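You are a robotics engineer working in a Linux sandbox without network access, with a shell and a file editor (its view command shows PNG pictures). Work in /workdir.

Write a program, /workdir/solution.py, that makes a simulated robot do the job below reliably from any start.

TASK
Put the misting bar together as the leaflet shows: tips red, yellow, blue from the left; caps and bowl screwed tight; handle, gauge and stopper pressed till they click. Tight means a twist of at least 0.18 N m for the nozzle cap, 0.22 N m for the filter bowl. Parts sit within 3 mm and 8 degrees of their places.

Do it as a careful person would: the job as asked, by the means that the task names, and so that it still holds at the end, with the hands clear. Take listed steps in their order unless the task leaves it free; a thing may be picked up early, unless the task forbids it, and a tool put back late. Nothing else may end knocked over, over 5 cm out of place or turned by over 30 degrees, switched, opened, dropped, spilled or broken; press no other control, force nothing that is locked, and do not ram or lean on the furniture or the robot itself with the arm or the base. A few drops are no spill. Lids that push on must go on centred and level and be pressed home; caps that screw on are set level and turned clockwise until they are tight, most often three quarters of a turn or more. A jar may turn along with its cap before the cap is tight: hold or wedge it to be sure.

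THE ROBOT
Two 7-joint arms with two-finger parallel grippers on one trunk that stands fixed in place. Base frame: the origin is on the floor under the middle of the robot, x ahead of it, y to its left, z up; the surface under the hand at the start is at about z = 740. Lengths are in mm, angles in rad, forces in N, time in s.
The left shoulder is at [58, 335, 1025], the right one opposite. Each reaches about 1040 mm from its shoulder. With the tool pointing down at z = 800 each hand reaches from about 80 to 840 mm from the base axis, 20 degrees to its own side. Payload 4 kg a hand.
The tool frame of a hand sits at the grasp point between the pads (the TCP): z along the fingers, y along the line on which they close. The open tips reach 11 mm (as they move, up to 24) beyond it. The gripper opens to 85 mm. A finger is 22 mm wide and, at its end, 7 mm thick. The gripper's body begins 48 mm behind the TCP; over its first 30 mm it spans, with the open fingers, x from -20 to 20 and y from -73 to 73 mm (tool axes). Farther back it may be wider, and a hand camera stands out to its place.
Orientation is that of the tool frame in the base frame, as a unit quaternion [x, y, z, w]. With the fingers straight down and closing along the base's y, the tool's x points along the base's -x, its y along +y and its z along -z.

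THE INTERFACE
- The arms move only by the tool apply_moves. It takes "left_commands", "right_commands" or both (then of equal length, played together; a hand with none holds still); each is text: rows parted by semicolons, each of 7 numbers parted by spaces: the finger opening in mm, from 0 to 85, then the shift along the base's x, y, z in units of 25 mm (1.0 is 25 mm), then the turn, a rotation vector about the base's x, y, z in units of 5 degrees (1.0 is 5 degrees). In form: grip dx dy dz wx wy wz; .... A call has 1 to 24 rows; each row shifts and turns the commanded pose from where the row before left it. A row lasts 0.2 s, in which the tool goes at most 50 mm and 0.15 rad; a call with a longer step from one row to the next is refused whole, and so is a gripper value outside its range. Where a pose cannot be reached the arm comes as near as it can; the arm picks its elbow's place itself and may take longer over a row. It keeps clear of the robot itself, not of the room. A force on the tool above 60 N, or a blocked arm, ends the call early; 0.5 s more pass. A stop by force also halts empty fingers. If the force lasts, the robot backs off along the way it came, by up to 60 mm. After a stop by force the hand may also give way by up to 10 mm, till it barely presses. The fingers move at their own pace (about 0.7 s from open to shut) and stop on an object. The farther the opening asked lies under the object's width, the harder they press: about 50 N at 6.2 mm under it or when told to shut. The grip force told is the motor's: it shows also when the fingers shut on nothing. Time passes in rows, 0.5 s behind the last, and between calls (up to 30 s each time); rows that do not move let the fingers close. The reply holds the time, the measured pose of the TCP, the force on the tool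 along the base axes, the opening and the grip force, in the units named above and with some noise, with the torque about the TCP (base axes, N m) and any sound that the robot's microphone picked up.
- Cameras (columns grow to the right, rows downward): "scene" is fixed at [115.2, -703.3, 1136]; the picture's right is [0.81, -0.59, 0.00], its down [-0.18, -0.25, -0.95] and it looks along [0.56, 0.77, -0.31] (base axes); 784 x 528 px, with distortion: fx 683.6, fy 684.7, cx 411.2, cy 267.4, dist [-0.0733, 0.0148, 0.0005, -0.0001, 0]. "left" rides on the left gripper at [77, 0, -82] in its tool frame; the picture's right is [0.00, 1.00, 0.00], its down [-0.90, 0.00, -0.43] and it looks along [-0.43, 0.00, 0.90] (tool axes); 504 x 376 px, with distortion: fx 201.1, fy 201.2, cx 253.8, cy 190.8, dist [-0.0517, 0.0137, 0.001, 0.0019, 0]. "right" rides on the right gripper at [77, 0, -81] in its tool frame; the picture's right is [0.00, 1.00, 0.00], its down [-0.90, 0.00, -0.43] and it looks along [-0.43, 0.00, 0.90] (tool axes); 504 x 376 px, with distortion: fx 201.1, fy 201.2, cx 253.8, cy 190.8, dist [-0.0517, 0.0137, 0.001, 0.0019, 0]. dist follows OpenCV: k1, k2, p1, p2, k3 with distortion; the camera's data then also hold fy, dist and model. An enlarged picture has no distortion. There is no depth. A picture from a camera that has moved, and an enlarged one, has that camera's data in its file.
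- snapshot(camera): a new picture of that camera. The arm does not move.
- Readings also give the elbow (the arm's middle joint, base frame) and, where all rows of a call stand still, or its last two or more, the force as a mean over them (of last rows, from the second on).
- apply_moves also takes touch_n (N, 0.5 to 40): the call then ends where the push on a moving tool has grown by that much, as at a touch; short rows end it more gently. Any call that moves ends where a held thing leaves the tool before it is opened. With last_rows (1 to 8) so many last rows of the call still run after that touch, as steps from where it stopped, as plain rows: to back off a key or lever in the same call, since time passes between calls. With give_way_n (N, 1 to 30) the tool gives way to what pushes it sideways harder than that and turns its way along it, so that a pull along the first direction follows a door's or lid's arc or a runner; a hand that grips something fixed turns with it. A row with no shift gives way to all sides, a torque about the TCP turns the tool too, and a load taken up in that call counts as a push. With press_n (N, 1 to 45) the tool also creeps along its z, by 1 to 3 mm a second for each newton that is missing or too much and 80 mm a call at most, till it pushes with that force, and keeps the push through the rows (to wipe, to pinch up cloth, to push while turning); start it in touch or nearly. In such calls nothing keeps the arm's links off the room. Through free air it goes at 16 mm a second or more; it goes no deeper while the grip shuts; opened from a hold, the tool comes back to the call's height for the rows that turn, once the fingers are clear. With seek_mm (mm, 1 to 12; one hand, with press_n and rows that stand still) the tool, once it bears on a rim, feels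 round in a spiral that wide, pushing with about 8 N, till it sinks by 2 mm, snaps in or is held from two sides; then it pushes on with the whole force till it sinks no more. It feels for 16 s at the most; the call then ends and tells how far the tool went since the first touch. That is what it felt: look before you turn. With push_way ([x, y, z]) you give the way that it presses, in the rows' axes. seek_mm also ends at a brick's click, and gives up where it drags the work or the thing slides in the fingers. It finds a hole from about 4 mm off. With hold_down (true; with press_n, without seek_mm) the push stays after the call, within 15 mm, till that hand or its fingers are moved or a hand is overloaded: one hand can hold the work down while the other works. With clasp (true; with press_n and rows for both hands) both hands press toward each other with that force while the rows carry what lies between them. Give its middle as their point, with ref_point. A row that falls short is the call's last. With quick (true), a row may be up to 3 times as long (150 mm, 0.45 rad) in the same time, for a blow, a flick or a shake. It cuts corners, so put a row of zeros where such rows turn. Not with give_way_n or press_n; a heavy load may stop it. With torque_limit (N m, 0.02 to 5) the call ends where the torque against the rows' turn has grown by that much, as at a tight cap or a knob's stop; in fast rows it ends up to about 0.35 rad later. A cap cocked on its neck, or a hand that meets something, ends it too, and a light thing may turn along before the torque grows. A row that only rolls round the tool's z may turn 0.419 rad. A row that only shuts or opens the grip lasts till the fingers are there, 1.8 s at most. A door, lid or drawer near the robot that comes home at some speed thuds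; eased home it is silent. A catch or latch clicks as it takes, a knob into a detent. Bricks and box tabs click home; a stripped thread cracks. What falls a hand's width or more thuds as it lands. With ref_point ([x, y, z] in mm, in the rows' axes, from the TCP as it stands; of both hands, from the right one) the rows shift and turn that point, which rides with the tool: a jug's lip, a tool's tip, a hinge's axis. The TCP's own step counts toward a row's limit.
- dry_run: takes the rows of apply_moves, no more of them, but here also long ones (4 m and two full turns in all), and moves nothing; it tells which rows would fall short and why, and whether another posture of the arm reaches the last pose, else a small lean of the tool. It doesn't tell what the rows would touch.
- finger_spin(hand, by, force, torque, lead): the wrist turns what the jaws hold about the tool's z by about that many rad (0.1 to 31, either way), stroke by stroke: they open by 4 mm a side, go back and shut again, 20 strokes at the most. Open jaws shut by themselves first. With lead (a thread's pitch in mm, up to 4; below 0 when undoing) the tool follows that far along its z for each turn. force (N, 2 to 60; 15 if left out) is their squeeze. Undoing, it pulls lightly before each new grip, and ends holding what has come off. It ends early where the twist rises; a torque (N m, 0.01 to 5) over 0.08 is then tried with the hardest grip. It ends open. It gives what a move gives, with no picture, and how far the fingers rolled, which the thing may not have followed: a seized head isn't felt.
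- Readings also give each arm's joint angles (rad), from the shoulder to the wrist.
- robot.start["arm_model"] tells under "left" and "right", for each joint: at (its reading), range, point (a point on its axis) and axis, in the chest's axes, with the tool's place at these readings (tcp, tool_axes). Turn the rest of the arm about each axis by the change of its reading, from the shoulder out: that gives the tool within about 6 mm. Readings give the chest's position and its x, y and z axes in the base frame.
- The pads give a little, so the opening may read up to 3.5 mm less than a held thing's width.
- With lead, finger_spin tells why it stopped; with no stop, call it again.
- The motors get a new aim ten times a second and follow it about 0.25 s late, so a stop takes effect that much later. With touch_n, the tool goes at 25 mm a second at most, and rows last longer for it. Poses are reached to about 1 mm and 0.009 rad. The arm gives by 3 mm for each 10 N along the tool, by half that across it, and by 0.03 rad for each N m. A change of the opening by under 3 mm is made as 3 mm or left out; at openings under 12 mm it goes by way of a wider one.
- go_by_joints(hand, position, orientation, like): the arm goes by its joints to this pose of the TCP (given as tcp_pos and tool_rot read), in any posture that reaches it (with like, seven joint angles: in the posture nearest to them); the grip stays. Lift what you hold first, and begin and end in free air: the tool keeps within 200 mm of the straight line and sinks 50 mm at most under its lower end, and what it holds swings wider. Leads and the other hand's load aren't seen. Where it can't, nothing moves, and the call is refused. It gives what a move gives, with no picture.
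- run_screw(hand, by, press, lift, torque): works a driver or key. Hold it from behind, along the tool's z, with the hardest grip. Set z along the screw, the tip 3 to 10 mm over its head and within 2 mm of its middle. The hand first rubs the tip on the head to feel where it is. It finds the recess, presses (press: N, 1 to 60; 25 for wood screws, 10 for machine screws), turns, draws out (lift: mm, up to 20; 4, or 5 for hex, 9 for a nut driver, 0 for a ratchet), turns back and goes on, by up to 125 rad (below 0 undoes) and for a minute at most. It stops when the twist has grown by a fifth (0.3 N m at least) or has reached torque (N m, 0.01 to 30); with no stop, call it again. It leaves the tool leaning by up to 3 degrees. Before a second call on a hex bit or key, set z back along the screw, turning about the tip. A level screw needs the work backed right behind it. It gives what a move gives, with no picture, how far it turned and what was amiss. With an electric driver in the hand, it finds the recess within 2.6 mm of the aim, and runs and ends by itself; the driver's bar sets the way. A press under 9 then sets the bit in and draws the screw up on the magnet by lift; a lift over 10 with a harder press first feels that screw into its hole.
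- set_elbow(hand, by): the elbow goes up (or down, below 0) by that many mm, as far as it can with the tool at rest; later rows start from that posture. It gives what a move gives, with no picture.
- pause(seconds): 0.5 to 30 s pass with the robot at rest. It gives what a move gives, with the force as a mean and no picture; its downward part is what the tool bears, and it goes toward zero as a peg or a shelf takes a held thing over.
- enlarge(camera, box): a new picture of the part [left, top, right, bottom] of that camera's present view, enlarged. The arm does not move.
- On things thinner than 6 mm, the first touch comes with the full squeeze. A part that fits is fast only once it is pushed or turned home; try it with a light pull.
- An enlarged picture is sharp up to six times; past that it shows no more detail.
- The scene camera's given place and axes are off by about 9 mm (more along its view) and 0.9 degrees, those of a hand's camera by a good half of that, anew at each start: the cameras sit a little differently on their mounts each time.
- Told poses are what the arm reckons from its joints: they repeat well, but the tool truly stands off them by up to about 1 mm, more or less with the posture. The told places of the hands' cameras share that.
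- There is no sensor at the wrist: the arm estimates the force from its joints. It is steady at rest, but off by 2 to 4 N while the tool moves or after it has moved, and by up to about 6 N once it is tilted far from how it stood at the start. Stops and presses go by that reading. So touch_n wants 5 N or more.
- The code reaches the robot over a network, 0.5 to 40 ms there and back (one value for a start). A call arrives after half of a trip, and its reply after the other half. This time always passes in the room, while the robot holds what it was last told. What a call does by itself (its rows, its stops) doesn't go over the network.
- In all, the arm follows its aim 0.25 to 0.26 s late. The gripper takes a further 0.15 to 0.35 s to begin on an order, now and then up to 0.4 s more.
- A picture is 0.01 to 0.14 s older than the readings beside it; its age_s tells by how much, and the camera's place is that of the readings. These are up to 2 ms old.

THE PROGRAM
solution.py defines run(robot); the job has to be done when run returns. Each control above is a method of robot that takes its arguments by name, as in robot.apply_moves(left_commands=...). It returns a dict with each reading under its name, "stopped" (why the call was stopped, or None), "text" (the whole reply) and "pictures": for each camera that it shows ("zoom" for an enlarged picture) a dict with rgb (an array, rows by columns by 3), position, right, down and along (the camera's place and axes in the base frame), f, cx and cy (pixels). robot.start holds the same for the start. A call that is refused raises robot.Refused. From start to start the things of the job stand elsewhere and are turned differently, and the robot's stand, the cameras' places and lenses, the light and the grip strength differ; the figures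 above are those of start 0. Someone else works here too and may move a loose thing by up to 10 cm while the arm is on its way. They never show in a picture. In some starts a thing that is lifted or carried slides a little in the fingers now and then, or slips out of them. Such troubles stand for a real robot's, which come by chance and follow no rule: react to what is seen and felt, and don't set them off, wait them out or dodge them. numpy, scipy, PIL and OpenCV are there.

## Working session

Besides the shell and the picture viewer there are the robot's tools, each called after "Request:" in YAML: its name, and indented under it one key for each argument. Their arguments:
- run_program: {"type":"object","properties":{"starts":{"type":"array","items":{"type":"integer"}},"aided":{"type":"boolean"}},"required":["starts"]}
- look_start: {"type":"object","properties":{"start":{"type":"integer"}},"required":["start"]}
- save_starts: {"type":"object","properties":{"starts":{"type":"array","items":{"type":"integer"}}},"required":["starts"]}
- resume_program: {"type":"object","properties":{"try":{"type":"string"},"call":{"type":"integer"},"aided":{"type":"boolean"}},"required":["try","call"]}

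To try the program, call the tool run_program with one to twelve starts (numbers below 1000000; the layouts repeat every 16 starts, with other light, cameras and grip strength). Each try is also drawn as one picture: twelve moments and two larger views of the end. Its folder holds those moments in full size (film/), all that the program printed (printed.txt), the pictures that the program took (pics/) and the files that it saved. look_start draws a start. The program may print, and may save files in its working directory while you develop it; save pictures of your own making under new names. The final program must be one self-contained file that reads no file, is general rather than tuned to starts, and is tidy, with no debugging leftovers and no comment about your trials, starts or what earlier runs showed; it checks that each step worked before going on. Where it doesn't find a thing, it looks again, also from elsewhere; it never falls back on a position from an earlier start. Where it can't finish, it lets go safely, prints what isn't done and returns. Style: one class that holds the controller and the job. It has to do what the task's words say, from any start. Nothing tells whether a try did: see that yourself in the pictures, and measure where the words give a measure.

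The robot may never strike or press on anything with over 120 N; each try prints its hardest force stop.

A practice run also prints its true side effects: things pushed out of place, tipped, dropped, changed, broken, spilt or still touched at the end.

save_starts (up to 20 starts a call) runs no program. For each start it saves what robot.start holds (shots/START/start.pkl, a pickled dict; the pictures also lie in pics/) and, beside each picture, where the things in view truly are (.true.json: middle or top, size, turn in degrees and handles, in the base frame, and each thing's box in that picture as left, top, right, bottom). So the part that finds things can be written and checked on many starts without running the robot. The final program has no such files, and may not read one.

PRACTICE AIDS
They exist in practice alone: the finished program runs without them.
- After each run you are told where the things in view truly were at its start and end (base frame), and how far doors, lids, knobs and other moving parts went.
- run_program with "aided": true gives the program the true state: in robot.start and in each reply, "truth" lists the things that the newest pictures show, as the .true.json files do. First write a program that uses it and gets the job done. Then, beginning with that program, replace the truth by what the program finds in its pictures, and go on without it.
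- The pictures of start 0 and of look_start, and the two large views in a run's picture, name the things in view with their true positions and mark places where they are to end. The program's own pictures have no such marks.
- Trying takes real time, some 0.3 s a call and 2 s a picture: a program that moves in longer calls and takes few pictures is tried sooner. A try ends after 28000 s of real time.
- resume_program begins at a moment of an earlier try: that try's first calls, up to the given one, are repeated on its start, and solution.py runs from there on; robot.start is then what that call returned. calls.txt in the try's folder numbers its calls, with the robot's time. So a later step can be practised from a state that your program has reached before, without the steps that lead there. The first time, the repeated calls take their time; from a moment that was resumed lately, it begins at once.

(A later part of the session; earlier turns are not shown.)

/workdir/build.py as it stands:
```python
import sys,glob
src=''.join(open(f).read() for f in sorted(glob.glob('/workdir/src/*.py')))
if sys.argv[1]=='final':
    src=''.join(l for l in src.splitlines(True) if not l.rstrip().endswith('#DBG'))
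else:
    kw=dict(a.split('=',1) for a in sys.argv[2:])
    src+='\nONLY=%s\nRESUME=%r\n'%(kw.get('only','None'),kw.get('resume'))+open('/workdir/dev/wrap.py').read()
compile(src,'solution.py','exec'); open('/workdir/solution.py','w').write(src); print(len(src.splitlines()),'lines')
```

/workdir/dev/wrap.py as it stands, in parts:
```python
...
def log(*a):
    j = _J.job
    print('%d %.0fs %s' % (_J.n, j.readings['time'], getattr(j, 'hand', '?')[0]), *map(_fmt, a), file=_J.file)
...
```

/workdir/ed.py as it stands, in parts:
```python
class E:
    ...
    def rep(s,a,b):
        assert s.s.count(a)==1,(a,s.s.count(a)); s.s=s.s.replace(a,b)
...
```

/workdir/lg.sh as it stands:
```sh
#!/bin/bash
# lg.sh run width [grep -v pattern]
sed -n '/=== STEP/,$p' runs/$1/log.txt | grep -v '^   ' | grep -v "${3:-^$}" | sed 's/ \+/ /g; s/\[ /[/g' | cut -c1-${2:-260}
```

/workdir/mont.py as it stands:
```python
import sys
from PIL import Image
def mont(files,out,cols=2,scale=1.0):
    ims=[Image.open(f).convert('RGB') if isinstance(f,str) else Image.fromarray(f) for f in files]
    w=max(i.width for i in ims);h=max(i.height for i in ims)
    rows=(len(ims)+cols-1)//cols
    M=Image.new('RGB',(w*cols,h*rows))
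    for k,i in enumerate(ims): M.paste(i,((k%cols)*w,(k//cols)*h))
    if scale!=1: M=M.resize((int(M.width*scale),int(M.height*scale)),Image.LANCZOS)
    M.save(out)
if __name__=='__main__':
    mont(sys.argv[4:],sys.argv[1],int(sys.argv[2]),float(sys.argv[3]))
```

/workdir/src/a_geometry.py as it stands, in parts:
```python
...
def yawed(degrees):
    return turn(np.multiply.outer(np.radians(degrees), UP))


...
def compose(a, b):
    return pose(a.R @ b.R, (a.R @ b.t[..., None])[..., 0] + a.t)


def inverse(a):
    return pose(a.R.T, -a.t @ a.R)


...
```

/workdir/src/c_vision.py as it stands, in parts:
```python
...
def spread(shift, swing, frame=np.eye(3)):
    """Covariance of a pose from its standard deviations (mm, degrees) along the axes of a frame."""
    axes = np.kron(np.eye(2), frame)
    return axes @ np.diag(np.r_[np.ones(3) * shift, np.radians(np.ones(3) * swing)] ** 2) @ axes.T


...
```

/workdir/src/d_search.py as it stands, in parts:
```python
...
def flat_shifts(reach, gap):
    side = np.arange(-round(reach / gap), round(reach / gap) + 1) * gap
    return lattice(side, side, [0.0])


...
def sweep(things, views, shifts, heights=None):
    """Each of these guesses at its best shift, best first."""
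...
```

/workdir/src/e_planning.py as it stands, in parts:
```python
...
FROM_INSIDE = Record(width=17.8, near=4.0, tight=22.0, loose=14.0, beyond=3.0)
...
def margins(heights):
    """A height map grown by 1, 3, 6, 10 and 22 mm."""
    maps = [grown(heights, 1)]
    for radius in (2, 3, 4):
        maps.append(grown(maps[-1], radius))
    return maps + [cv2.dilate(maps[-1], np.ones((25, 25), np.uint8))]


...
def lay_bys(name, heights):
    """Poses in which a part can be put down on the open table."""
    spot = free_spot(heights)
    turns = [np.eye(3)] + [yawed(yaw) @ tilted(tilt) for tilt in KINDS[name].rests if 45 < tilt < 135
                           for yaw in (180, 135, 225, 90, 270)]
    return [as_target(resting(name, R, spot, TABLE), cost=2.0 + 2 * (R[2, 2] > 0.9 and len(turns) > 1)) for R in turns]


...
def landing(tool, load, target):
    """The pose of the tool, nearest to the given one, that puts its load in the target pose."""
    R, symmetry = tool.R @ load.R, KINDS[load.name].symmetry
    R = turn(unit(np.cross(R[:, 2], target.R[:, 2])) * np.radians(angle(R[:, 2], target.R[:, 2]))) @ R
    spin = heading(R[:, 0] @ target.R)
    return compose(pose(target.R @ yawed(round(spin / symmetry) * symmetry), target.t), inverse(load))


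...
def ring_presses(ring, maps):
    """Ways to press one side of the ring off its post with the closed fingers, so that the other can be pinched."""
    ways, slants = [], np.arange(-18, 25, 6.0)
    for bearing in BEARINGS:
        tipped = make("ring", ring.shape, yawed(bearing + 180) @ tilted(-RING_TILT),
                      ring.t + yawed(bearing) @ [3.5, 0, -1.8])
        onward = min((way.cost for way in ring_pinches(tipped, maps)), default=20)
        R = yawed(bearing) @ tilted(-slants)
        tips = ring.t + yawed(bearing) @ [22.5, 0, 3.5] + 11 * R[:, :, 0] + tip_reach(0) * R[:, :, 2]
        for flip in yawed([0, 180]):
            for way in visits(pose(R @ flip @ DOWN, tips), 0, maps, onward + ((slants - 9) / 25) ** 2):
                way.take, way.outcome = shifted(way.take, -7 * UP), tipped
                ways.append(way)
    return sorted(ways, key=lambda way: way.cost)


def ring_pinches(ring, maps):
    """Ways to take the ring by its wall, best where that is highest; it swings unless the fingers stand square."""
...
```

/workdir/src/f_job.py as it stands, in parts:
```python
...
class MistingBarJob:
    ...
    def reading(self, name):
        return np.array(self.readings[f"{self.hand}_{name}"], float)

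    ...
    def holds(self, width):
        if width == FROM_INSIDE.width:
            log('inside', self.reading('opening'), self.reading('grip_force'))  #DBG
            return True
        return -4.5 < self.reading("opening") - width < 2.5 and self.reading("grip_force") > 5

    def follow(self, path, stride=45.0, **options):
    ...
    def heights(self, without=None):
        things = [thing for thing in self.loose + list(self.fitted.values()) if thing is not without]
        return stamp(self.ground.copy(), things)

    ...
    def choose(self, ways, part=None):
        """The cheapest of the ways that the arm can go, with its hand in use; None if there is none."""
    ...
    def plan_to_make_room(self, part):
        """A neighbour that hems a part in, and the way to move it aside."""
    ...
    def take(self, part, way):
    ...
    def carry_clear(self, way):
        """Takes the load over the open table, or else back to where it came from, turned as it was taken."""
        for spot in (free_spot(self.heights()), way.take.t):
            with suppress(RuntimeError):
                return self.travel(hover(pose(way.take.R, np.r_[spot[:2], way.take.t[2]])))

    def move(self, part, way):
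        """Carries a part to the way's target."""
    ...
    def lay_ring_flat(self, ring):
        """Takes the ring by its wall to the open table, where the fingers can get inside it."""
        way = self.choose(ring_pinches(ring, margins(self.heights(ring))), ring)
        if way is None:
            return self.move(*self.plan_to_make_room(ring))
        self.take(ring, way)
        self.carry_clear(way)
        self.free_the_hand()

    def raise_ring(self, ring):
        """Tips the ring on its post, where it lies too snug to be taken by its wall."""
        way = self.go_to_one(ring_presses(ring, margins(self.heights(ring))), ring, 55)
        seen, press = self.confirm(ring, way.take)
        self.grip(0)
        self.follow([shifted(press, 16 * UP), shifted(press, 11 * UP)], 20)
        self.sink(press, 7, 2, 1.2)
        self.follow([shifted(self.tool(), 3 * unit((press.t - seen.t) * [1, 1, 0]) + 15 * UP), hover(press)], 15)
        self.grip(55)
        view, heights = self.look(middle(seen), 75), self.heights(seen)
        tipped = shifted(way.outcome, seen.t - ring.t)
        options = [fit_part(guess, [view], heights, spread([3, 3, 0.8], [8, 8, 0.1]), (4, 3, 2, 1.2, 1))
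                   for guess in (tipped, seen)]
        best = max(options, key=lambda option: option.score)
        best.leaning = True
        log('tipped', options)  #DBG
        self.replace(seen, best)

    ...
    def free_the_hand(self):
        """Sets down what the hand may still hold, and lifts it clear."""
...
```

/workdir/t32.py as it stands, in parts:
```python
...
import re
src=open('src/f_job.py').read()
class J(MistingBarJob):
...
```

```bash
cd /workdir && ./lg.sh 017_start1603 200 ' dry ' | sed -n '/STEP cap/,$p'; cat src/c_vision.py
```

```text
133 131s r === STEP cap nozzle 1 real 383 cpu 34
134 131s r way right 0.31 failed 0 ([535.7 -246.5 771. ] sl0@107 yaw-30) ([619. -8.8 834.8] sl0@0 yaw-32)
137 138s r confirm <cap [535.7 -246.5 752.6] t0 h0 s0.78 |err[-0.3 -0.5 0.6] t0 y-161> <cap [535.4 -245.8 752.7] t1 h0 s0.71 |err[-0.6 0.2 0.7] t0 y-161>
138 141s r sink -0.43 [0.4 1.5 1.3]
139 142s r gripped True 32.50 33.3 21.0 [-0.1 0.6 -0. ]
143 145s r load <cap [618.9 -8.4 890.9] t0 h-1 s0.00 |err[-0.1 0.6 -0.1] t0 y-163> [<cap [619.1 -8.3 890.7] t0 h-1 s0.82 |err[0.1 0.7 -0.3] t0 y-163>] shift [-0.1 0.1 0.3] turn [0.5 -0.2 0. ]
144 145s r base nozzle 1 [0.8 -0.8 0. ] 0.53 0.16
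146 151s r sink 4.16 [0.5 -0.7 1.3]
146 151s r put cap 0 gap 0.16
149 153s r seated <cap [619. -8.8 816.4] t0 h-2 s0.00 |err[0. 0.2 0.4] t0 y-176> <cap [618.3 -8.4 816.8] t1 h-2 s0.60 |err[-0.7 0.6 0.8] t0 y-176> 0.88 True
153 153s r way right 0.00 failed 3 ([619. -8.8 834.3] sl0@0 yaw-165) None
156 158s r base cap [0.4 -0.3 0.1] 0.65 0.93
160 174s r stroke 240.00 239.66 239.66 [618.9 -9. 833.2] [-0.2 -0.1 0.1] 85.81
165 190s r stroke 240.00 239.87 479.53 [619. -8.6 831.2] [-0.2 -0. 0.1] 85.12
170 206s r stroke 240.00 240.01 719.54 [618.9 -9. 830. ] [-0.3 0. 0. ] 85.00
175 221s r stroke 240.00 239.57 959.11 [619. -8.7 829.3] [-0.3 -0.2 0. ] 85.18
180 234s r ! apply_moves stopped in row 11 (right hand): the torque grew by the amount asked; the commanded pose is [] ([618.8 -8.8 828.1] sl0@41 yaw28)
180 234s r stroke 155.89 120.33 1079.44 [618.8 -8.8 828.1] [-0. -0.3 -0.2] 197.19
187 242s r twists [0.33, 0.49, 0.52, 0.31, 0.23, 0.21] 42.6
194 250s r twists [0.02, 0.0, 0.04, 0.07, 0.06, 0.03] 0.1
194 250s r twist 0.31
197 252s r seated <cap [619. -8.8 810.4] t0 h-2 s0.00 |err[0. 0.2 0.4] t0 y173> <cap [618. -8.4 811.4] t1 h-2 s0.64 |err[-1. 0.6 1.4] t0 y173> 0.74 True
Not done: strainer at nozzle 2, strainer at nozzle 3, yellow tip at nozzle 2, blue tip at nozzle 3, cap at nozzle 2, cap at nozzle 3, ring at filter, cartridge at filter, bowl at filter, handle at val
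199 256s r END real 729 cpu 37
# ---------------------------------------------------------------- pictures

SIGHT_STEPS = np.geomspace(4, 260, 20)[:, None]


def project(view, points):
    local = (points - view.eye) @ view.axes
    return view.centre + view.f * local[..., :2] / np.maximum(local[..., 2:], 1.0)


def sight(view, pixels):
    flat = (np.asarray(pixels, float) - view.centre) / view.f
    return unit(np.concatenate([flat, np.ones_like(flat[..., :1])], -1) @ view.axes.T)


def at_height(view, pixels, z):
    way = sight(view, pixels)
    return view.eye + way * ((z - view.eye[2]) / np.minimum(way[..., 2], -0.05))[..., None]


def pixels_per_mm(view, point):
    return view.f / max((point - view.eye) @ view.axes[:, 2], 1.0)


def in_frame(view, pixels):
    x, y = pixels[..., 0], pixels[..., 1]
    return (x > 3) & (y > 3) & (x < view.soft.shape[1] - 4) & (y < view.soft.shape[0] - 4)


def lookup(image, pixels, *layer):
    index = (pixels + 0.5).astype(np.int32)
    return image[(index[..., 1].clip(0, image.shape[0] - 1), index[..., 0].clip(0, image.shape[1] - 1), *layer)]


def visible(view, points, heights=None):
    """Whether the points are in the picture, clear of the gripper and of what the height map holds."""
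    shown = in_frame(view, project(view, points))
    points, tool = points[shown], view.tool
    clear = ~blocked((view.eye - tool.t) @ tool.R, (points - tool.t) @ tool.R, view.blockers)
    if heights is not None:
        path = points[:, None] + unit(view.eye - points)[:, None] * SIGHT_STEPS
        clear &= (path[..., 2] > heights[cells(path)] - 1).all(1)
    shown[shown] = clear
    return shown


def edge_normals(view, points, directions):
    return unit((project(view, points + 0.1 * directions) - project(view, points))[..., ::-1] * [1, -1])


def edge_maps(view):
    """For eight directions, how clearly an edge runs across that direction (0 to 255), at about a pixel a mm."""
    if view.edges is None:
        small = cv2.resize(view.soft, None, fx=view.shrink, fy=view.shrink, interpolation=cv2.INTER_AREA)
        gx, gy = (cv2.Sobel(small, cv2.CV_32F, *order, scale=1 / 1600) for order in ((1, 0), (0, 1)))
        xx, xy, yy = (gx * gx).sum(2), (gx * gy).sum(2), (gy * gy).sum(2)
        power = [np.sqrt(np.abs(np.cos(a) ** 2 * xx + np.sin(2 * a) * xy + np.sin(a) ** 2 * yy))
                 for a in np.arange(8) * np.pi / 8]
        clear = [cv2.GaussianBlur(np.clip(power[k] - power[k - 4], 0, 6), (0, 0), 0.8) for k in range(8)]
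        view.edges = (np.stack(clear, -1) * 42).astype(np.uint8)
    return view.edges


def nearest_edges(view, pixels, normals, reach):
    """Offset along each normal to the most likely edge within reach, and that edge's strength."""
    offsets = np.arange(-round(reach) - 2, round(reach) + 3.0)
    profile = 0
    for side in (-1.5, 0, 1.5):
        grid = (pixels + side * normals[:, ::-1] * [1, -1])[:, None] + normals[:, None] * offsets[:, None]
        profile = profile + cv2.remap(view.soft, grid.astype(np.float32), None, cv2.INTER_LINEAR,
                                      borderMode=cv2.BORDER_REPLICATE) / 600
    slope = np.linalg.norm(profile[:, 2:] - profile[:, :-2], axis=2) / 2
    before, here, after = slope[:, :-2], slope[:, 1:-1], slope[:, 2:]
    merit = ((here >= before) & (here > after) & (here > 1.5)) * np.sqrt(np.minimum(here, 40))
    merit = merit * np.exp(-(offsets[2:-2] / (0.8 * reach)) ** 2)
    best = np.arange(len(pixels)), merit.argmax(1)
    a, b, c = before[best], here[best], after[best]
    found = merit[best] > 0
    return found * (offsets[2:-2][best[1]] + 0.5 * (a - c) / np.minimum(a - 2 * b + c, -1e-6)), found * b


def colour_map(view, colour):
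    """How well each pixel shows a colour, from 0 to 255."""
    if colour not in view.colours:
        hue, saturation, value, shade = cv2.split(view.tones)
        level = np.arange(256, dtype=np.float32)
        match = np.clip((level - 45) / 45, 0, 1)[saturation]
        match *= np.clip((level - 8) / 12, 0, 1)[cv2.multiply(saturation, value, scale=1 / 255)]
        if colour == "dark":
            match = np.clip((205 - level) / 70, 0, 1)[shade] * (1 - match)
        elif colour == "pale":
            match = np.clip((level - 50) / 60, 0, 1)[shade] * (1 - match)
        elif colour == "green line":
            ratio = view.soft[..., 1].astype(np.float32) / view.soft[..., 0]
            lines = cv2.morphologyEx(ratio, cv2.MORPH_TOPHAT, np.ones((int(7 / view.shrink) | 1,) * 2, np.uint8))
            match = np.clip((lines - 0.02) / 0.06, 0, 1)
        else:
            match *= np.exp(-(wrapped(level * 360 / 256 - HUES[colour][0]) / HUES[colour][1]) ** 4)[hue]
        view.colours[colour] = (255 * match).astype(np.uint8)
    return view.colours[colour]


def agreement(view, thing, shifts, heights=None, sharp=False):
    """How well the picture shows the thing at each shift of its place, and how much of it is in sight.

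    Edges count where the outline says they are; a colour must fill the thing and end at its silhouette.
    """
    shape, centre = thing.shape, shifts.mean(0)
    eye = (view.eye - thing.t - centre) @ thing.R
    rows = outline(shape, eye, 400 if sharp else 70)
    samples = [rows[:, :3]] + ([shape.tint, halo(shape, thinned(rows, 60), eye)] if shape.colour else [])
    points = placed(thing, np.concatenate(samples))
    role = np.repeat(np.arange(len(samples)), [len(sample) for sample in samples])
    shown = visible(view, points + centre, heights)
    edge = shown & (role == 0)
    if edge.sum() < 8:
        return np.zeros(len(shifts)), 0.0

    def pixels(chosen):
        return project(view, points[chosen] + shifts[:, None])

    normals = edge_normals(view, points[edge] + centre, rows[edge[:len(rows)], 3:6] @ thing.R.T)
    if sharp:
        slack = max(1.2, 0.5 * pixels_per_mm(view, thing.t))
        offset, strength = nearest_edges(view, pixels(edge)[0], normals, 2 * slack)
        score = np.mean(np.minimum(strength / 5, 1) * np.exp(-(offset / slack) ** 2), keepdims=True)
    else:
        direction = np.round(heading(normals) / 22.5).astype(int) % 8
        where = pixels(edge)
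        score = (lookup(edge_maps(view), (where + 0.5) * view.shrink - 0.5, direction) * in_frame(view, where))
        score = score.mean(1) / 255
    if shape.colour:
        filled, spilt = (lookup(colour_map(view, shape.colour), pixels(chosen)).sum(1) / (255 * max(chosen.sum(), 1))
                         for chosen in (shown & (role == 1), shown & (role == 2)))
        score = 0.6 * score + 0.4 * (score * filled if shape.colour == "pale" else filled * (1 - spilt))
    return score, edge.sum() / len(rows)


def refine(thing, views, doubt, reaches, heights=None):
    """Moves a thing so that its outline falls on the edges of the views; returns it with its score.

    doubt is the covariance of its shift and turn. Each view may disagree with the others by its own slack,
    and by 1 % in apparent size.
    """
    shape, size = thing.shape, 6 + 3 * len(views)
    prior = np.zeros((size, size))
    prior[:6, :6] = np.linalg.inv(doubt)
    for k, view in enumerate(views):
        way = middle(thing) - view.eye
        ray = np.outer(unit(way), unit(way))
        prior[6 + 3 * k:9 + 3 * k, 6 + 3 * k:9 + 3 * k] = (np.eye(3) - ray) / view.slack ** 2 + ray / (way @ way * 1e-4)
    state = np.zeros(size)

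    def moved():
        R = turn(state[3:6]) @ thing.R
        return Record(**{**vars(thing), "R": R, "t": middle(thing) + state[:3] - R @ shape.middle})

    for reach in reaches:
        now, matches = moved(), []
        for k, view in enumerate(views):
            own = slice(6 + 3 * k, 9 + 3 * k)
            rows = outline(shape, (view.eye - now.t - state[own]) @ now.R, 400)
            rows = rows[visible(view, placed(now, rows[:, :3]) + state[own], heights)]
            if len(rows) >= 8:
                points = placed(now, rows[:, :3]) + state[own]
                pixels, normals = project(view, points), edge_normals(view, points, rows[:, 3:6] @ now.R.T)
                span = max(2.0, reach * pixels_per_mm(view, now.t))
                offset, strength = nearest_edges(view, pixels, normals, span)
                slopes = np.stack([((project(view, points + e) - pixels) * normals).sum(1) * 100
                                   for e in np.eye(3) / 100], 1)
                jacobian = np.zeros((len(rows), size))
                jacobian[:, :3] = jacobian[:, own] = slopes
                jacobian[:, 3:6] = np.cross(points - middle(now), slopes)
                matches.append((jacobian, offset, np.minimum(strength / 12, 1) / 3, 0 * offset + 0.35 * span))
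        if not matches:
            break
        jacobian, offset, trust, scale = (np.concatenate(column) for column in zip(*matches))
        step = np.zeros(size)
        for _ in range(4):
            weighted = jacobian.T * (trust / (1 + ((offset - jacobian @ step) / scale) ** 2))
            step = np.linalg.solve(weighted @ jacobian + prior, weighted @ offset - prior @ state)
        state += step
    result = moved()
    result.offsets = state[6:].reshape(-1, 3)
    marks = [agreement(view, result, offset[None], heights, sharp=True) for view, offset in zip(views, result.offsets)]
    weights = np.array([shown ** 2 for _, shown in marks])
    result.evidence = weights.sum()
    result.score = weights @ [score[0] for score, _ in marks] / max(weights.sum(), 0.1)
    return result


def spread(shift, swing, frame=np.eye(3)):
    """Covariance of a pose from its standard deviations (mm, degrees) along the axes of a frame."""
    axes = np.kron(np.eye(2), frame)
    return axes @ np.diag(np.r_[np.ones(3) * shift, np.radians(np.ones(3) * swing)] ** 2) @ axes.T


def make(name, shape, R, t):
    return Record(name=name, shape=shape, R=R, t=np.array(t, float), score=0.0, leaning=False)


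def read_picture(picture, gains):
    """A view without lens distortion, with the images that the searches work on."""
    rgb, f, centre = picture["rgb"], picture["f"], np.array([picture["cx"], picture["cy"]])
    if "dist" in picture:
        lens = np.array([[f, 0, centre[0]], [0, picture.get("fy", f), centre[1]], [0, 0, 1]])
        rgb = cv2.undistort(rgb, lens, np.array(picture["dist"], float), None,
                            np.array([[f, 0, centre[0]], [0, f, centre[1]], [0, 0, 1]]))
    u, _, vt = np.linalg.svd(np.stack([picture["right"], picture["down"], picture["along"]], 1))
    eye = np.array(picture["position"], float)
    soft = cv2.GaussianBlur(4000 * np.sqrt(rgb.astype(np.float32) + 10), (0, 0), 0.9).astype(np.uint16)
    hsv = cv2.cvtColor((cv2.GaussianBlur(rgb, (0, 0), 0.8) * gains).astype(np.uint8), cv2.COLOR_RGB2HSV_FULL)
    scale = f / max(eye[2] - TABLE, 100)
    width = int(np.clip(70 * scale, 15, 250)) | 1
    ground = cv2.morphologyEx(hsv[..., 2], cv2.MORPH_CLOSE, np.ones((width, width), np.uint8))
    shade = (255.0 * hsv[..., 2] / np.maximum(ground, 1)).astype(np.uint8)
    return Record(f=f, centre=centre, told_eye=eye, told_axes=u @ vt, eye=eye, axes=u @ vt, soft=soft,
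                  tones=np.dstack([hsv, shade]), shrink=min(1.0, 1.3 / scale), edges=None, colours={}, slack=1.0)


def remount(view, mount):
    """Corrects a view's place and axes by the camera's true seat on its mount."""
    view.eye, view.axes = view.told_eye + view.told_axes @ mount[:3], view.told_axes @ turn(mount[3:])


def white_balance(rgb):
    """Gains that turn the steel table grey."""
    pixels = rgb[:rgb.shape[0] * 3 // 5].reshape(-1, 3).astype(float)
    pixels = pixels[(pixels.max(1) < 235) & (pixels.min(1) > 50)]
    cast = np.median(pixels / pixels.sum(1)[:, None], 0)
    return (cast.min() / cast).astype(np.float32)
```

```bash
cd /workdir && sed -n '95,282p' src/d_search.py; cat dev/off.py | head -60; ls runs/*/pics 2>/dev/null | head
```

```text
            guess = station(bar, name)
            if visible(view, placed(guess, guess.shape.few[:40])).all():
                found = refine(sweep([guess], [view], flat_shifts(reach, 1))[0], [view], spread([2, 2, 0.01], 0.01),
                               (1.5, 1, 0.7))
                top = np.array([0, 0, PORT_HEIGHT])
                if found.score > 0.45:
                    marks.append((view, top + [0, STATIONS[name][0], 0],
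                                  project(view, placed(found, top) + found.offsets[0])))
    return marks


def calibrate(marks, bar):
    """The bar's pose and the seat of each camera on its mount that explain the marks best."""
    eyes, axes = (np.array([getattr(view, key) for view, _, _ in marks]) for key in ("told_eye", "told_axes"))
    hands = np.array([HANDS.index(view.hand) for view, _, _ in marks])
    points = np.array([point for _, point, _ in marks])
    rays = np.array([(pixel - view.centre) / view.f for view, _, pixel in marks])
    # The bar's shift and turn; then for each hand its camera's shift and turn, and the error of its told place.
    scales = np.r_[50, 50, 10, np.tile([4, 4, 4, 0.012, 0.012, 0.012, 0.7, 0.7, 0.7], 2)]

    def unpack(x):
        x = x * scales
        return Record(R=yawed(x[2]) @ bar.R, t=bar.t + [x[0], x[1], 0]), x[3:].reshape(2, 9)

    def misfits(x):
        pose, own = unpack(x)
        own = own[hands]
        local = np.einsum("ni,nij->nj", placed(pose, points) - eyes - own[:, 6:], axes) - own[:, :3]
        local = np.einsum("ni,nij->nj", local, turn(own[:, 3:6]))
        error = (local[:, :2] - rays * local[:, 2:]) / (local[:, 2:] / 400)
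        return np.r_[(error / (1 + (error ** 2).sum(1, keepdims=True) / 4) ** 0.3).ravel(), x]

    pose, own = unpack(least_squares(misfits, np.zeros(len(scales))).x)
    return pose, dict(zip(HANDS, own[:, :6]))


def find_behind(overviews, views, bar, name, heights):
    """A tray or the leaflet; they stand behind the bar and roughly in line with it."""
    shape, lean, depths = SURROUNDINGS[name]
    found = []
    for spot in placed(bar, lattice(steps(*depths, 52), steps(-120, 600, 52), [0.0])):
        yaws = np.arange(-12, 13, 2) if lean else np.arange(-30, 31, 4)
        guesses = [make(name, shape, bar.R @ yawed(yaw) @ tilted(lean), spot) for yaw in yaws]
        chosen = best_views(overviews, guesses[len(yaws) // 2], 2)
        if chosen:
            found += sweep(guesses, chosen, flat_shifts(24, 4), heights)[:2]
    found = sorted(found, key=lambda thing: -thing.score)[:5]
    return max((refine(thing, best_views(views, thing, 4), spread([5, 5, 0.3], [0.1, 0.1, 2]), (7, 5, 3, 2, 2), heights)
                for thing in found), key=lambda thing: thing.score, default=None)


def height_map(bar, surroundings):
    things = bar_pieces(bar) + surroundings
    things += [make("stand", LEAFLET_STAND, thing.R @ tilted(-SURROUNDINGS["leaflet"][1]), thing.t)
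               for thing in surroundings if thing.name == "leaflet"]
    return stamp(np.full(MAP_SIZE, TABLE, np.float32), things)


def resting(name, R, spot, level):
    """A part turned by R with its middle over a spot and its lowest point at a level."""
    shape = KINDS[name].shape
    return make(name, shape, R, np.r_[spot[:2] - (R @ shape.middle)[:2], level - (shape.skin @ R[2]).min()])


def levels_near(heights, spot):
    """The heights of the flat tops around a spot; a tray also holds things in its holes."""
    patch = heights[cells(spot[:2] + lattice(*[np.arange(-14, 15.0)] * 2))].round()
    levels, counts = np.unique(patch, return_counts=True)
    levels = list(levels[(counts > 45) & (levels < TABLE + 35)])
    return levels + [TABLE + 18] * (TABLE + 23 in levels)


def read_dial(gauge, views):
    """Turns a gauge so that its x axis points up the dial, and weighs the dial's print into its score."""
    flat = lattice(*[np.arange(-13, 13.1, 0.65)] * 2)
    flat = np.c_[flat, np.full(len(flat), 42.0)][np.linalg.norm(flat, axis=1) < 13]
    turns = yawed(np.arange(0, 360, 2.5))
    local = flat @ turns
    radius, bearing = np.linalg.norm(flat[:, :2], axis=1), heading(local)
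    arc = np.hypot(radius - 10.35, np.maximum(np.abs(bearing + 8) - 38, 0) / 5.5) - 1
    needle = radius * np.sin(np.radians(np.minimum(np.abs(wrapped(bearing - 135)), 90))) - 0.2
    ink = np.clip(0.5 - np.minimum(np.minimum(arc, needle), radius - 2) / 2, 0, 1)
    matches = []
    for view, offset in zip(views, gauge.offsets):
        points = placed(gauge, flat) + offset
        if angle(gauge.R[:, 2], view.eye - points[0]) < 65 and visible(view, points[::20]).mean() > 0.85:
            grey = lookup(view.soft, project(view, points)).sum(1, float)
            matches.append(unit(ink - ink.mean(1, keepdims=True)) @ unit(grey.mean() - grey))
    match = np.mean(matches, 0) if matches else np.array([gauge.score - 0.1])
    gauge.R = gauge.R @ turns[match.argmax()]
    gauge.score = min(0.45 * gauge.score + 0.62 * match.max(), 1)


def fit_part(guess, views, heights, doubt, reaches=(2.5, 1.8, 1.2, 1, 1)):
    part = refine(guess, views, doubt, reaches, heights)
    if part.name == "gauge":
        read_dial(part, views)
    return part


def identify(name, spot, views, heights, tilts):
    """The pose in which a part of this kind near a spot explains the views best, or None.

    At one of its rests a part keeps its tilt and stays on its support; at other tilts it leans freely.
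    """
    model, levels = KINDS[name], levels_near(heights, spot)
    views = best_views(views, resting(name, np.eye(3), spot, max(levels, default=TABLE)), 3, heights)
    if not (levels and views and tilts):
        return None
    free = tilts[0] not in model.rests
    turns = [yawed(yaw) @ tilted(tilt) for tilt in tilts
             for yaw in range(0, 1 if model.round and tilt % 180 == 0 else 360, 30 if free else 15)]
    guesses = [resting(name, R, spot, level) for R in turns for level in (levels[:1] if free else levels)]
    shifts = flat_shifts(12 + 15 * (model.shape.span > 60), 1.5)
    if len(guesses) > 6:
        guesses, shifts = sweep(guesses, views[:1], shifts, heights)[:6], flat_shifts(4.5, 1.5)
    guesses = [guess for guess in sweep(guesses, views, shifts, heights)[:3] if guess.score > 0.35]
    doubt = spread(3, 12) if free else spread([3, 3, 0.7], [1, 1, 8])
    part = max((fit_part(guess, views, heights, doubt) for guess in guesses if guess.score > guesses[0].score - 0.1),
               key=lambda part: part.score, default=None)
    if part:
        part.score *= min(0.7 + 0.2 * part.evidence, 1) - 0.03 * free
        part.leaning = free
    return part


def recognise(part, views, heights):
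    """A part as close views show it: near the pose it was thought to have, unless another one fits clearly better."""
    doubt = spread([2.5, 2.5, 1.2], 8) if part.leaning else spread([3, 3, 0.5], [0.7, 0.7, 8])
    same = fit_part(sweep([part], views, flat_shifts(6, 1.5), heights)[0], views, heights, doubt)
    same.leaning = part.leaning
    rivals = (identify(part.name, middle(part), views, heights, (tilt,)) for tilt in KINDS[part.name].rests)
    return max([same, *filter(None, rivals)], key=lambda option: option.score + 0.05 * (option is same))


def find_perched(seat, views, heights):
    """The pose of a part that sits in, or askew on, its place."""
    leans = [np.zeros(3)] + [np.radians(tilt) * yawed(way)[:, 0] for tilt in (15, 35) for way in range(0, 360, 45)]
    guesses = [make(seat.name, seat.shape, turn(lean) @ seat.R, seat.t + lift * UP)
               for lift in (0, 4, 8, 13, 18) for lean in leans]
    guesses = [seat] + sweep(guesses, views, flat_shifts(7.5, 1.5), heights)[:4]
    part = max((fit_part(guess, views, heights, spread(3, 12)) for guess in guesses), key=lambda part: part.score)
    part.leaning = True
    return part


def is_seated(part, seat):
    symmetry = KINDS[part.name].symmetry
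    spin = (heading(part.R[:, 0] @ seat.R) + symmetry / 2) % symmetry - symmetry / 2
    return (np.linalg.norm(middle(part) - middle(seat)) < 3 and angle(part.R[:, 2], UP) < 7
            and (abs(spin) < 6.5 or symmetry < 90))


def overlapping(a, b):
    core = placed(a, 0.8 * a.shape.few + 0.2 * a.shape.middle)
    return inside(b.shape, (core - b.t) @ b.R).mean() > 0.05 or np.linalg.norm(middle(a) - middle(b)) < 12


def find_parts(views, known, heights):
    """The parts that the views show besides the known ones: first those at their usual rest, then the others."""
    parts, found = list(known), []

    def wanted(name):
        return KINDS[name].count - sum(part.name == name for part in parts)

    names = [name for name in KINDS if wanted(name) > 0]
    support = heights[cells(lattice(PLAN_X, PLAN_Y))]
    open_ground = grown(support.reshape(len(PLAN_X), -1), 1) < TABLE + 37
    colours = {KINDS[name].shape.colour for name in names} - {"pale"} | {"brass"}
    plans = plan_maps(views, sorted(colours), np.minimum(support + 12, TABLE + 38), heights)
    if "gauge" in names:
        plans["pale"] = 2 * plan_maps(views, ["green line"], support + 40, heights)["green line"] + plans["brass"] / 4
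    for stage, needed in enumerate((0.68, 0.68, 0.68, LIKELY)):
        for name in names:
            model = KINDS[name]
            tilts = (model.rests[:1], model.rests[1:], LEANS, ())[stage]
            if wanted(name) > 0:
                spots = peaks(plans[model.shape.colour] * open_ground, 25 if model.shape.colour == "dark" else 15)
                spots = [spot for spot in spots
                         if all(np.linalg.norm(spot - middle(part)[:2]) > part.shape.span / 2.5 for part in parts)]
                count = 30 if tilts == (0,) and model.round else wanted(name) + (6, 3, 2, 0)[stage]
                found += filter(None, (identify(name, spot, views, heights, tilts) for spot in spots[:count]))
        for part in sorted(found, key=lambda part: -part.score):
            if part.score > needed and wanted(part.name) > 0 and not any(overlapping(part, other) for other in parts):
                parts.append(part)
    return parts[len(known):]


import sys,pickle,glob,time
sys.path.insert(0,'/workdir')
from mont import mont
import numpy as np, cv2
np.set_printoptions(precision=2,suppress=True,linewidth=170)
exec(''.join(open(f).read() for f in sorted(glob.glob('/workdir/src/*.py'))))
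def oldviews(run,ids=None,M=None):
    ps=[pickle.load(open(f,'rb')) for f in sorted(glob.glob(f'/workdir/runs/{run}/p*.pkl'))]
    G={h:white_balance([p for p in ps if p['cam']==h and p['f']<300][1]['rgb']) for h in HANDS}; vs=[]; T={}
    for i,p in enumerate(ps):
        for t in p.get('truth') or []: T[t['name'],tuple(t['centre'])]=t
        if p['cam']=='scene' or ids is not None and i not in ids: continue
        v=read_picture(p,G[p['cam']]); v.hand=p['cam']; v.rgb=p['rgb']; v.tool=Record(R=p['R'],t=p['tcp']); v.blockers=np.concatenate([finger_boxes(85),BODY_BOXES[:1]])+[-2,2]; v.n=i
        if M: remount(v,M[v.hand])
        vs.append(v)
    return vs,list(T.values())
def picture(v): 
    s=v.soft.astype(np.float32)/4000; return (s*s-10).clip(0,255).astype(np.uint8)
def draw(v,things,scale=1,heights=None,col=(0,255,0),gain=1,label=False):
    im=cv2.resize(cv2.convertScaleAbs(picture(v),alpha=gain),None,fx=scale,fy=scale,interpolation=cv2.INTER_CUBIC)
    for t in things:
        X=placed(t,outline(t.shape,(v.eye-t.t)@t.R,400)[:,:3]); X=X[visible(v,X,heights)]
        for u in (project(v,X)+.5)*scale-.5: cv2.circle(im,(int(u[0]*16),int(u[1]*16)),9,col,-1,cv2.LINE_AA,4)
        if label and len(X): u=project(v,X).max(0)*scale; cv2.putText(im,'%s %.2f'%(t.name[:6],t.score),(int(u[0])-20,int(u[1])+10),0,.4,(255,0,255))
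    return im
def crop(v,things,c,mm=70,px=280,**kw):
    s=px/mm/pixels_per_mm(v,c); im=draw(v,things,s,**kw); u=(project(v,c)*s).astype(int); return np.pad(im,((px,px),(px,px),(0,0)))[u[1]+px//2:u[1]+px*3//2,u[0]+px//2:u[0]+px*3//2]
SURVEYS=['008_start%d'%s for s in range(113,117)]+['009_start%d'%s for s in range(117,123)]
M0={'right':np.r_[5.47,.57,-4.5,np.radians([.43,.24,-1.06])],'left':np.r_[.45,1.43,0,np.radians([.21,.46,-.5])]}
TN={'strainer':'nozzle strainer','cap':'nozzle cap','ring':'sealing ring','cartridge':'filter cartridge','bowl':'filter bowl','handle':'valve handle','stopper':'drain stopper','gauge':'pressure gauge'}
def tname(n): return TN.get(n,n.replace(' tip',' spray tip'))
def compare(parts,T):
    out=[]
    for p in parts:
        c=[t for t in T if t['name']==tname(p.name)]
        if not c: out.append('%s?%.2f'%(p.name,p.score)); continue
        t=min(c,key=lambda t:np.linalg.norm(t['centre']-middle(p))); e=middle(p)-t['centre']; da=angle(p.R[:,2],UP)-t['tilt']
        bad=np.linalg.norm(e)>7 or abs(da)>10
        out.append(('!!%s %.2f e%s tilt %.0f/%.0f'%(p.name,p.score,e.round(),angle(p.R[:,2],UP),t['tilt'])) if bad else '%s %.2f'%(p.name[:4],p.score))
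    for n,k in KINDS.items():
        m=k.count-sum(p.name==n for p in parts)
        if m: out.append('!!MISSING %s'%n)
    return ', '.join(out)
def world(run):
    bar,M=pickle.load(open('v/cal.pkl','rb'))[run]; vs,T=oldviews(run,None,M)
    th=[make(n,SURROUNDINGS[n][0],R,t) for n,R,t in pickle.load(open('v/sur.pkl','rb'))[run]]
    return bar,vs,T,th,height_map(bar,th)
import json,os
from PIL import Image
def runviews(run,ns):
    """views of a dev run by call number"""
    d='/workdir/runs/'+run; metas=pickle.load(open(d+'/metas.pkl','rb')); js=[(f,json.load(open(f))) for f in sorted(glob.glob(d+'/pics/*.json'))]; out=[]
    for n in ns:
        k=[i for i,m in enumerate(metas) if m['n']==n][0]; m=metas[k]; p=dict(m['pic'])
        same=lambda j,p:np.allclose(j['position'],p['position'],atol=.06) and abs(j['f']-p['f'])<.2 and abs(j['cx']-p['cx'])<.2 and abs(j['cy']-p['cy'])<.2 and abs(j.get('age_s',0)-p.get('age_s',0))<1e-3
        f=[f for f,j in js if same(j,p)][0]; p['rgb']=np.array(Image.open(f[:-4]+'png').convert('RGB'))
        v=read_picture(p,m['gains']); v.hand,v.tool,v.blockers,v.truth,v.load,v.n,v.rgb,v.file=m['hand'],m['tool'],m['blockers'],m['truth'],m['load'],n,p['rgb'],f; remount(v,m['mount']); out.append(v)
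    return out
def state(run,n=None):
    import gzip
```

```bash
cd /workdir && python3 - <<'EOF'
from ed import E
with E('src/f_job.py') as e:
    e.rep('''        if width == FROM_INSIDE.width:
            log('inside', self.reading('opening'), self.reading('grip_force'))  #DBG
            return True
        return -4.5 < self.reading("opening") - width < 2.5 and self.reading("grip_force") > 5
''','''        """Whether the fingers press on something of this width; spread inside the ring they feel nothing."""
        return (-4.5 < self.reading("opening") - width < 2.5 and self.reading("grip_force") > 5
                or width == FROM_INSIDE.width)
''')
    e.rep('''        way = self.choose(ring_pinches(ring, margins(self.heights(ring))), ring)
        if way is None:
            return self.move(*self.plan_to_make_room(ring))
        self.take(ring, way)
        self.carry_clear(way)
        self.free_the_hand()
''','''        ways, target = ring_pinches(ring, margins(self.heights(ring))), lay_bys("ring", self.heights())[0]
        for way in ways:
            load = Record(name="ring", **vars(compose(inverse(way.take), ring)))
            way.target, way.put = target, landing(way.take, load, target)
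        way = self.choose(ways, ring)
        self.move(*((ring, way) if way else self.plan_to_make_room(ring)))
''')
    e.rep("spread([3, 3, 0.8], [8, 8, 0.1]), (4, 3, 2, 1.2, 1))\n                   for guess in (tipped, seen)]",
          "spread([3, 3, 0.8], [4, 4, 0.1]), (4, 3, 2, 1.2, 1))\n                   for guess in (sweep([tipped], [view], flat_shifts(4, 1), heights)[0], seen)]")
with E('src/e_planning.py') as e:
    e.rep("ring.t + yawed(bearing) @ [3.5, 0, -1.8])","ring.t + yawed(bearing) @ [4, 0, -1.8])")
EOF
grep -n "LIKELY\|LEANS" src/d_search.py | head -3; sed -n 1,40p src/d_search.py; python3 build.py dev "only=[['filter']]"
```

```text
4:LEANS = (25, 55, 125)
5:LIKELY = 0.55
267:    for stage, needed in enumerate((0.68, 0.68, 0.68, LIKELY)):
# ---------------------------------------------------------------- finding things

PLAN_X, PLAN_Y = np.arange(200.0, 1130, 3), np.arange(-720.0, 800, 3)
LEANS = (25, 55, 125)
LIKELY = 0.55


def plan_maps(views, colours, level, heights=None):
    """For each colour, how strongly the views show it over each cell of the table, at the heights in level."""
    grid = np.c_[lattice(PLAN_X, PLAN_Y), np.broadcast_to(level, len(PLAN_X) * len(PLAN_Y))]
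    total, count = np.zeros((len(colours), len(grid)), np.float32), np.zeros(len(grid), np.float32)
    for view in views:
        shown = visible(view, grid, heights)
        pixels = project(view, grid[shown])
        count[shown] += 1
        for layer, colour in zip(total, colours):
            layer[shown] += lookup(colour_map(view, colour), pixels) / 255
    return dict(zip(colours, (total / np.maximum(count, 1)).reshape(-1, len(PLAN_X), len(PLAN_Y))))


def peaks(plan, size):
    """Places of the patches of about that size in a map, strongest first, leaving out long and broad areas."""
    plan = np.minimum(*(cv2.morphologyEx(plan, cv2.MORPH_TOPHAT, np.ones(line, np.uint8))
                        for line in ((1, 25), (25, 1))))
    plan = cv2.GaussianBlur(plan, (0, 0), size / 9) - cv2.GaussianBlur(plan, (0, 0), size / 3)
    rows, columns = np.nonzero((plan == grown(plan, 5)) & (plan > 0.025))
    best = np.argsort(-plan[rows, columns])
    return np.c_[PLAN_X[rows[best]], PLAN_Y[columns[best]]]


def flat_shifts(reach, gap):
    side = np.arange(-round(reach / gap), round(reach / gap) + 1) * gap
    return lattice(side, side, [0.0])


def best_views(views, thing, count, heights=None):
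    """The views that show the thing best, from different directions."""
    points, centre = placed(thing, thing.shape.few[:40]), middle(thing)
    merits = np.array([visible(view, points, heights).mean() ** 2 * np.sqrt(pixels_per_mm(view, centre))
                       for view in views])
1890 lines
```

Request:
run_program:
  starts: [1600,1605,1609,1615]
  aided: true

```text
start 1600: the program ran to its end; ended at 330 s after 369 calls; force stops 0; side effects: none; picture: runs/018_start1600/film.png
truly, at the start (base frame, mm): nozzle strainer middle [543.0, -130.0, 754.0], turned -3.0 degrees; nozzle strainer middle [856.0, -126.0, 754.0], turned 141.0 degrees; nozzle strainer middle [383.0, -138.0, 754.0], turned -40.0 degrees; red spray tip middle [645.0, -151.0, 752.0], turned -160.0 degrees; yellow spray tip middle [615.0, 6.0, 764.0], turned -42.0 degrees; blue spray tip middle [611.0, -242.0, 752.0], turned -110.0 degrees; sealing ring middle [706.0, 384.0, 776.0], turned -93.0 degrees; filter cartridge middle [441.0, 227.0, 769.0], turned 106.0 degrees; nozzle cap middle [434.0, -225.0, 752.0], turned 179.0 degrees; nozzle cap middle [667.0, -343.0, 752.0], turned -79.0 degrees; nozzle cap middle [485.0, 52.0, 752.0], turned -56.0 degrees; filter bowl middle [499.0, 581.0, 764.0], turned 80.0 degrees; valve handle middle [786.0, 223.0, 749.0], turned -148.0 degrees; pressure gauge middle [493.0, 350.0, 761.0], turned -75.0 degrees; drain stopper middle [495.0, 272.0, 747.0], turned -161.0 degrees; gauge holder middle [703.0, 316.0, 758.0], turned -93.0 degrees
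truly, at the end (base frame, mm): nozzle strainer middle [543.0, -130.0, 754.0], turned -3.0 degrees; nozzle strainer middle [856.0, -126.0, 754.0], turned 141.0 degrees; nozzle strainer middle [383.0, -138.0, 754.0], turned -40.0 degrees; red spray tip middle [645.0, -151.0, 752.0], turned -160.0 degrees; yellow spray tip middle [615.0, 6.0, 764.0], turned -42.0 degrees; blue spray tip middle [611.0, -242.0, 752.0], turned -110.0 degrees; sealing ring middle [582.0, 281.0, 798.0], turned -55.0 degrees; filter cartridge middle [582.0, 281.0, 837.0], turned 138.0 degrees; nozzle cap middle [434.0, -225.0, 752.0], turned 179.0 degrees; nozzle cap middle [667.0, -343.0, 752.0], turned -79.0 degrees; nozzle cap middle [485.0, 52.0, 752.0], turned -56.0 degrees; filter bowl middle [499.0, 581.0, 764.0], turned 80.0 degrees; valve handle middle [786.0, 223.0, 749.0], turned -148.0 degrees; pressure gauge middle [493.0, 350.0, 761.0], turned -75.0 degrees; drain stopper middle [495.0, 272.0, 747.0], turned -161.0 degrees
11 mishaps;

start 1605: the program ran to its end; ended at 285 s after 236 calls; force stops 0; side effects: none; picture: runs/018_start1605/film.png
truly, at the start (base frame, mm): nozzle strainer middle [828.0, -152.0, 754.0], turned 24.0 degrees; nozzle strainer middle [493.0, 14.0, 754.0], turned -77.0 degrees; nozzle strainer middle [674.0, -273.0, 754.0], turned 127.0 degrees; red spray tip middle [693.0, -197.0, 752.0], turned 124.0 degrees; yellow spray tip middle [682.0, -63.0, 752.0], turned 93.0 degrees; blue spray tip middle [856.0, -215.0, 752.0], turned -146.0 degrees; sealing ring middle [729.0, 277.0, 776.0], turned -106.0 degrees; filter cartridge middle [471.0, 333.0, 769.0], turned 22.0 degrees; nozzle cap middle [771.0, -384.0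, 752.0], turned 64.0 degrees; nozzle cap middle [566.0, -348.0, 752.0], turned -146.0 degrees; nozzle cap middle [624.0, -328.0, 752.0], turned 109.0 degrees; filter bowl middle [375.0, 186.0, 764.0], turned -141.0 degrees; valve handle middle [553.0, 352.0, 749.0], turned 127.0 degrees; pressure gauge middle [491.0, 136.0, 761.0], turned 152.0 degrees; drain stopper middle [809.0, 62.0, 747.0], turned -129.0 degrees; gauge holder middle [710.0, 211.0, 758.0], turned -106.0 degrees
truly, at the end (base frame, mm): nozzle strainer middle [828.0, -152.0, 754.0], turned 24.0 degrees; nozzle strainer middle [493.0, 14.0, 754.0], turned -77.0 degrees; nozzle strainer middle [674.0, -273.0, 754.0], turned 127.0 degrees; red spray tip middle [693.0, -197.0, 752.0], turned 124.0 degrees; yellow spray tip middle [682.0, -63.0, 752.0], turned 93.0 degrees; blue spray tip middle [856.0, -215.0, 752.0], turned -146.0 degrees; sealing ring middle [568.0, 211.0, 798.0], turned -75.0 degrees; filter cartridge middle [568.0, 210.0, 837.0], turned 30.0 degrees; nozzle cap middle [771.0, -384.0, 752.0], turned 64.0 degrees; nozzle cap middle [566.0, -348.0, 752.0], turned -146.0 degrees; nozzle cap middle [624.0, -328.0, 752.0], turned 109.0 degrees; filter bowl middle [568.0, 211.0, 838.0], turned -172.0 degrees; valve handle middle [553.0, 352.0, 749.0], turned 127.0 degrees; pressure gauge middle [491.0, 136.0, 761.0], turned 152.0 degrees; drain stopper middle [809.0, 62.0, 747.0], turned -129.0 degrees
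1 mishaps;

start 1609: the program ran to its end; ended at 289 s after 394 calls; force stops 0; side effects: none; picture: runs/018_start1609/film.png
truly, at the start (base frame, mm): nozzle strainer middle [618.0, -104.0, 754.0], turned 28.0 degrees; nozzle strainer middle [557.0, -22.0, 754.0], turned 96.0 degrees; nozzle strainer middle [870.0, 191.0, 754.0], turned -128.0 degrees; red spray tip middle [736.0, -99.0, 764.0], turned -147.0 degrees; yellow spray tip middle [818.0, 99.0, 752.0], turned 104.0 degrees; blue spray tip middle [756.0, -168.0, 752.0], turned 51.0 degrees; sealing ring middle [749.0, 393.0, 776.0], turned -69.0 degrees; filter cartridge middle [457.0, 190.0, 769.0], turned -111.0 degrees; nozzle cap middle [723.0, -273.0, 752.0], turned -94.0 degrees; nozzle cap middle [701.0, -185.0, 752.0], turned 47.0 degrees; nozzle cap middle [729.0, 96.0, 752.0], turned -53.0 degrees; filter bowl middle [484.0, 366.0, 764.0], turned 154.0 degrees; valve handle middle [827.0, 121.0, 749.0], turned -159.0 degrees; pressure gauge middle [653.0, 385.0, 761.0], turned -152.0 degrees; drain stopper middle [517.0, 163.0, 747.0], turned -1.0 degrees; gauge holder middle [773.0, 329.0, 758.0], turned -69.0 degrees
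truly, at the end (base frame, mm): nozzle strainer middle [618.0, -104.0, 754.0], turned 28.0 degrees; nozzle strainer middle [557.0, -22.0, 754.0], turned 96.0 degrees; nozzle strainer middle [870.0, 191.0, 754.0], turned -128.0 degrees; red spray tip middle [736.0, -99.0, 764.0], turned -147.0 degrees; yellow spray tip middle [818.0, 99.0, 752.0], turned 104.0 degrees; blue spray tip middle [756.0, -168.0, 752.0], turned 51.0 degrees; sealing ring middle [744.0, 397.0, 774.0], turned -68.0 degrees; filter cartridge middle [457.0, 190.0, 769.0], turned -111.0 degrees; nozzle cap middle [723.0, -273.0, 752.0], turned -94.0 degrees; nozzle cap middle [701.0, -185.0, 752.0], turned 47.0 degrees; nozzle cap middle [729.0, 96.0, 752.0], turned -53.0 degrees; filter bowl middle [484.0, 366.0, 764.0], turned 154.0 degrees; valve handle middle [827.0, 121.0, 749.0], turned -159.0 degrees; pressure gauge middle [653.0, 385.0, 761.0], turned -152.0 degrees; drain stopper middle [517.0, 163.0, 747.0], turned -1.0 degrees
10 mishaps;

start 1615: the program ran to its end; ended at 406 s after 477 calls; force stops 0; side effects: none; picture: runs/018_start1615/film.png
truly, at the start (base frame, mm): nozzle strainer middle [421.0, -216.0, 754.0], turned -16.0 degrees; nozzle strainer middle [860.0, -189.0, 754.0], turned -164.0 degrees; nozzle strainer middle [689.0, -502.0, 754.0], turned -9.0 degrees; red spray tip middle [634.0, -384.0, 752.0], turned -161.0 degrees; yellow spray tip middle [774.0, -200.0, 752.0], turned 140.0 degrees; blue spray tip middle [799.0, -448.0, 748.0], turned 39.0 degrees; sealing ring middle [814.0, 153.0, 776.0], turned -82.0 degrees; filter cartridge middle [442.0, 21.0, 769.0], turned 32.0 degrees; nozzle cap middle [575.0, -559.0,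 752.0], turned 79.0 degrees; nozzle cap middle [380.0, -305.0, 752.0], turned -30.0 degrees; nozzle cap middle [411.0, -512.0, 752.0], turned -81.0 degrees; filter bowl middle [664.0, 301.0, 764.0], turned -29.0 degrees; valve handle middle [678.0, 190.0, 749.0], turned 60.0 degrees; pressure gauge middle [695.0, -180.0, 761.0], turned 91.0 degrees; drain stopper middle [778.0, -20.0, 747.0], turned -169.0 degrees; green spray tip middle [681.0, -330.0, 770.0], turned -104.0 degrees
truly, at the end (base frame, mm): nozzle strainer middle [421.0, -216.0, 754.0], turned -16.0 degrees; nozzle strainer middle [860.0, -189.0, 754.0], turned -164.0 degrees; nozzle strainer middle [689.0, -502.0, 754.0], turned -9.0 degrees; red spray tip middle [634.0, -384.0, 752.0], turned -161.0 degrees; yellow spray tip middle [774.0, -200.0, 752.0], turned 140.0 degrees; blue spray tip middle [799.0, -448.0, 748.0], turned 39.0 degrees; sealing ring middle [668.0, 66.0, 798.0], turned -80.0 degrees; filter cartridge middle [713.0, 170.0, 753.0], turned -30.0 degrees; nozzle cap middle [575.0, -559.0, 752.0], turned 79.0 degrees; nozzle cap middle [380.0, -305.0, 752.0], turned -30.0 degrees; nozzle cap middle [411.0, -512.0, 752.0], turned -81.0 degrees; filter bowl middle [664.0, 301.0, 764.0], turned -29.0 degrees; valve handle middle [677.0, 190.0, 749.0], turned 60.0 degrees; pressure gauge middle [695.0, -180.0, 761.0], turned 91.0 degrees; drain stopper middle [778.0, -20.0, 747.0], turned -169.0 degrees
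13 mishaps;
```

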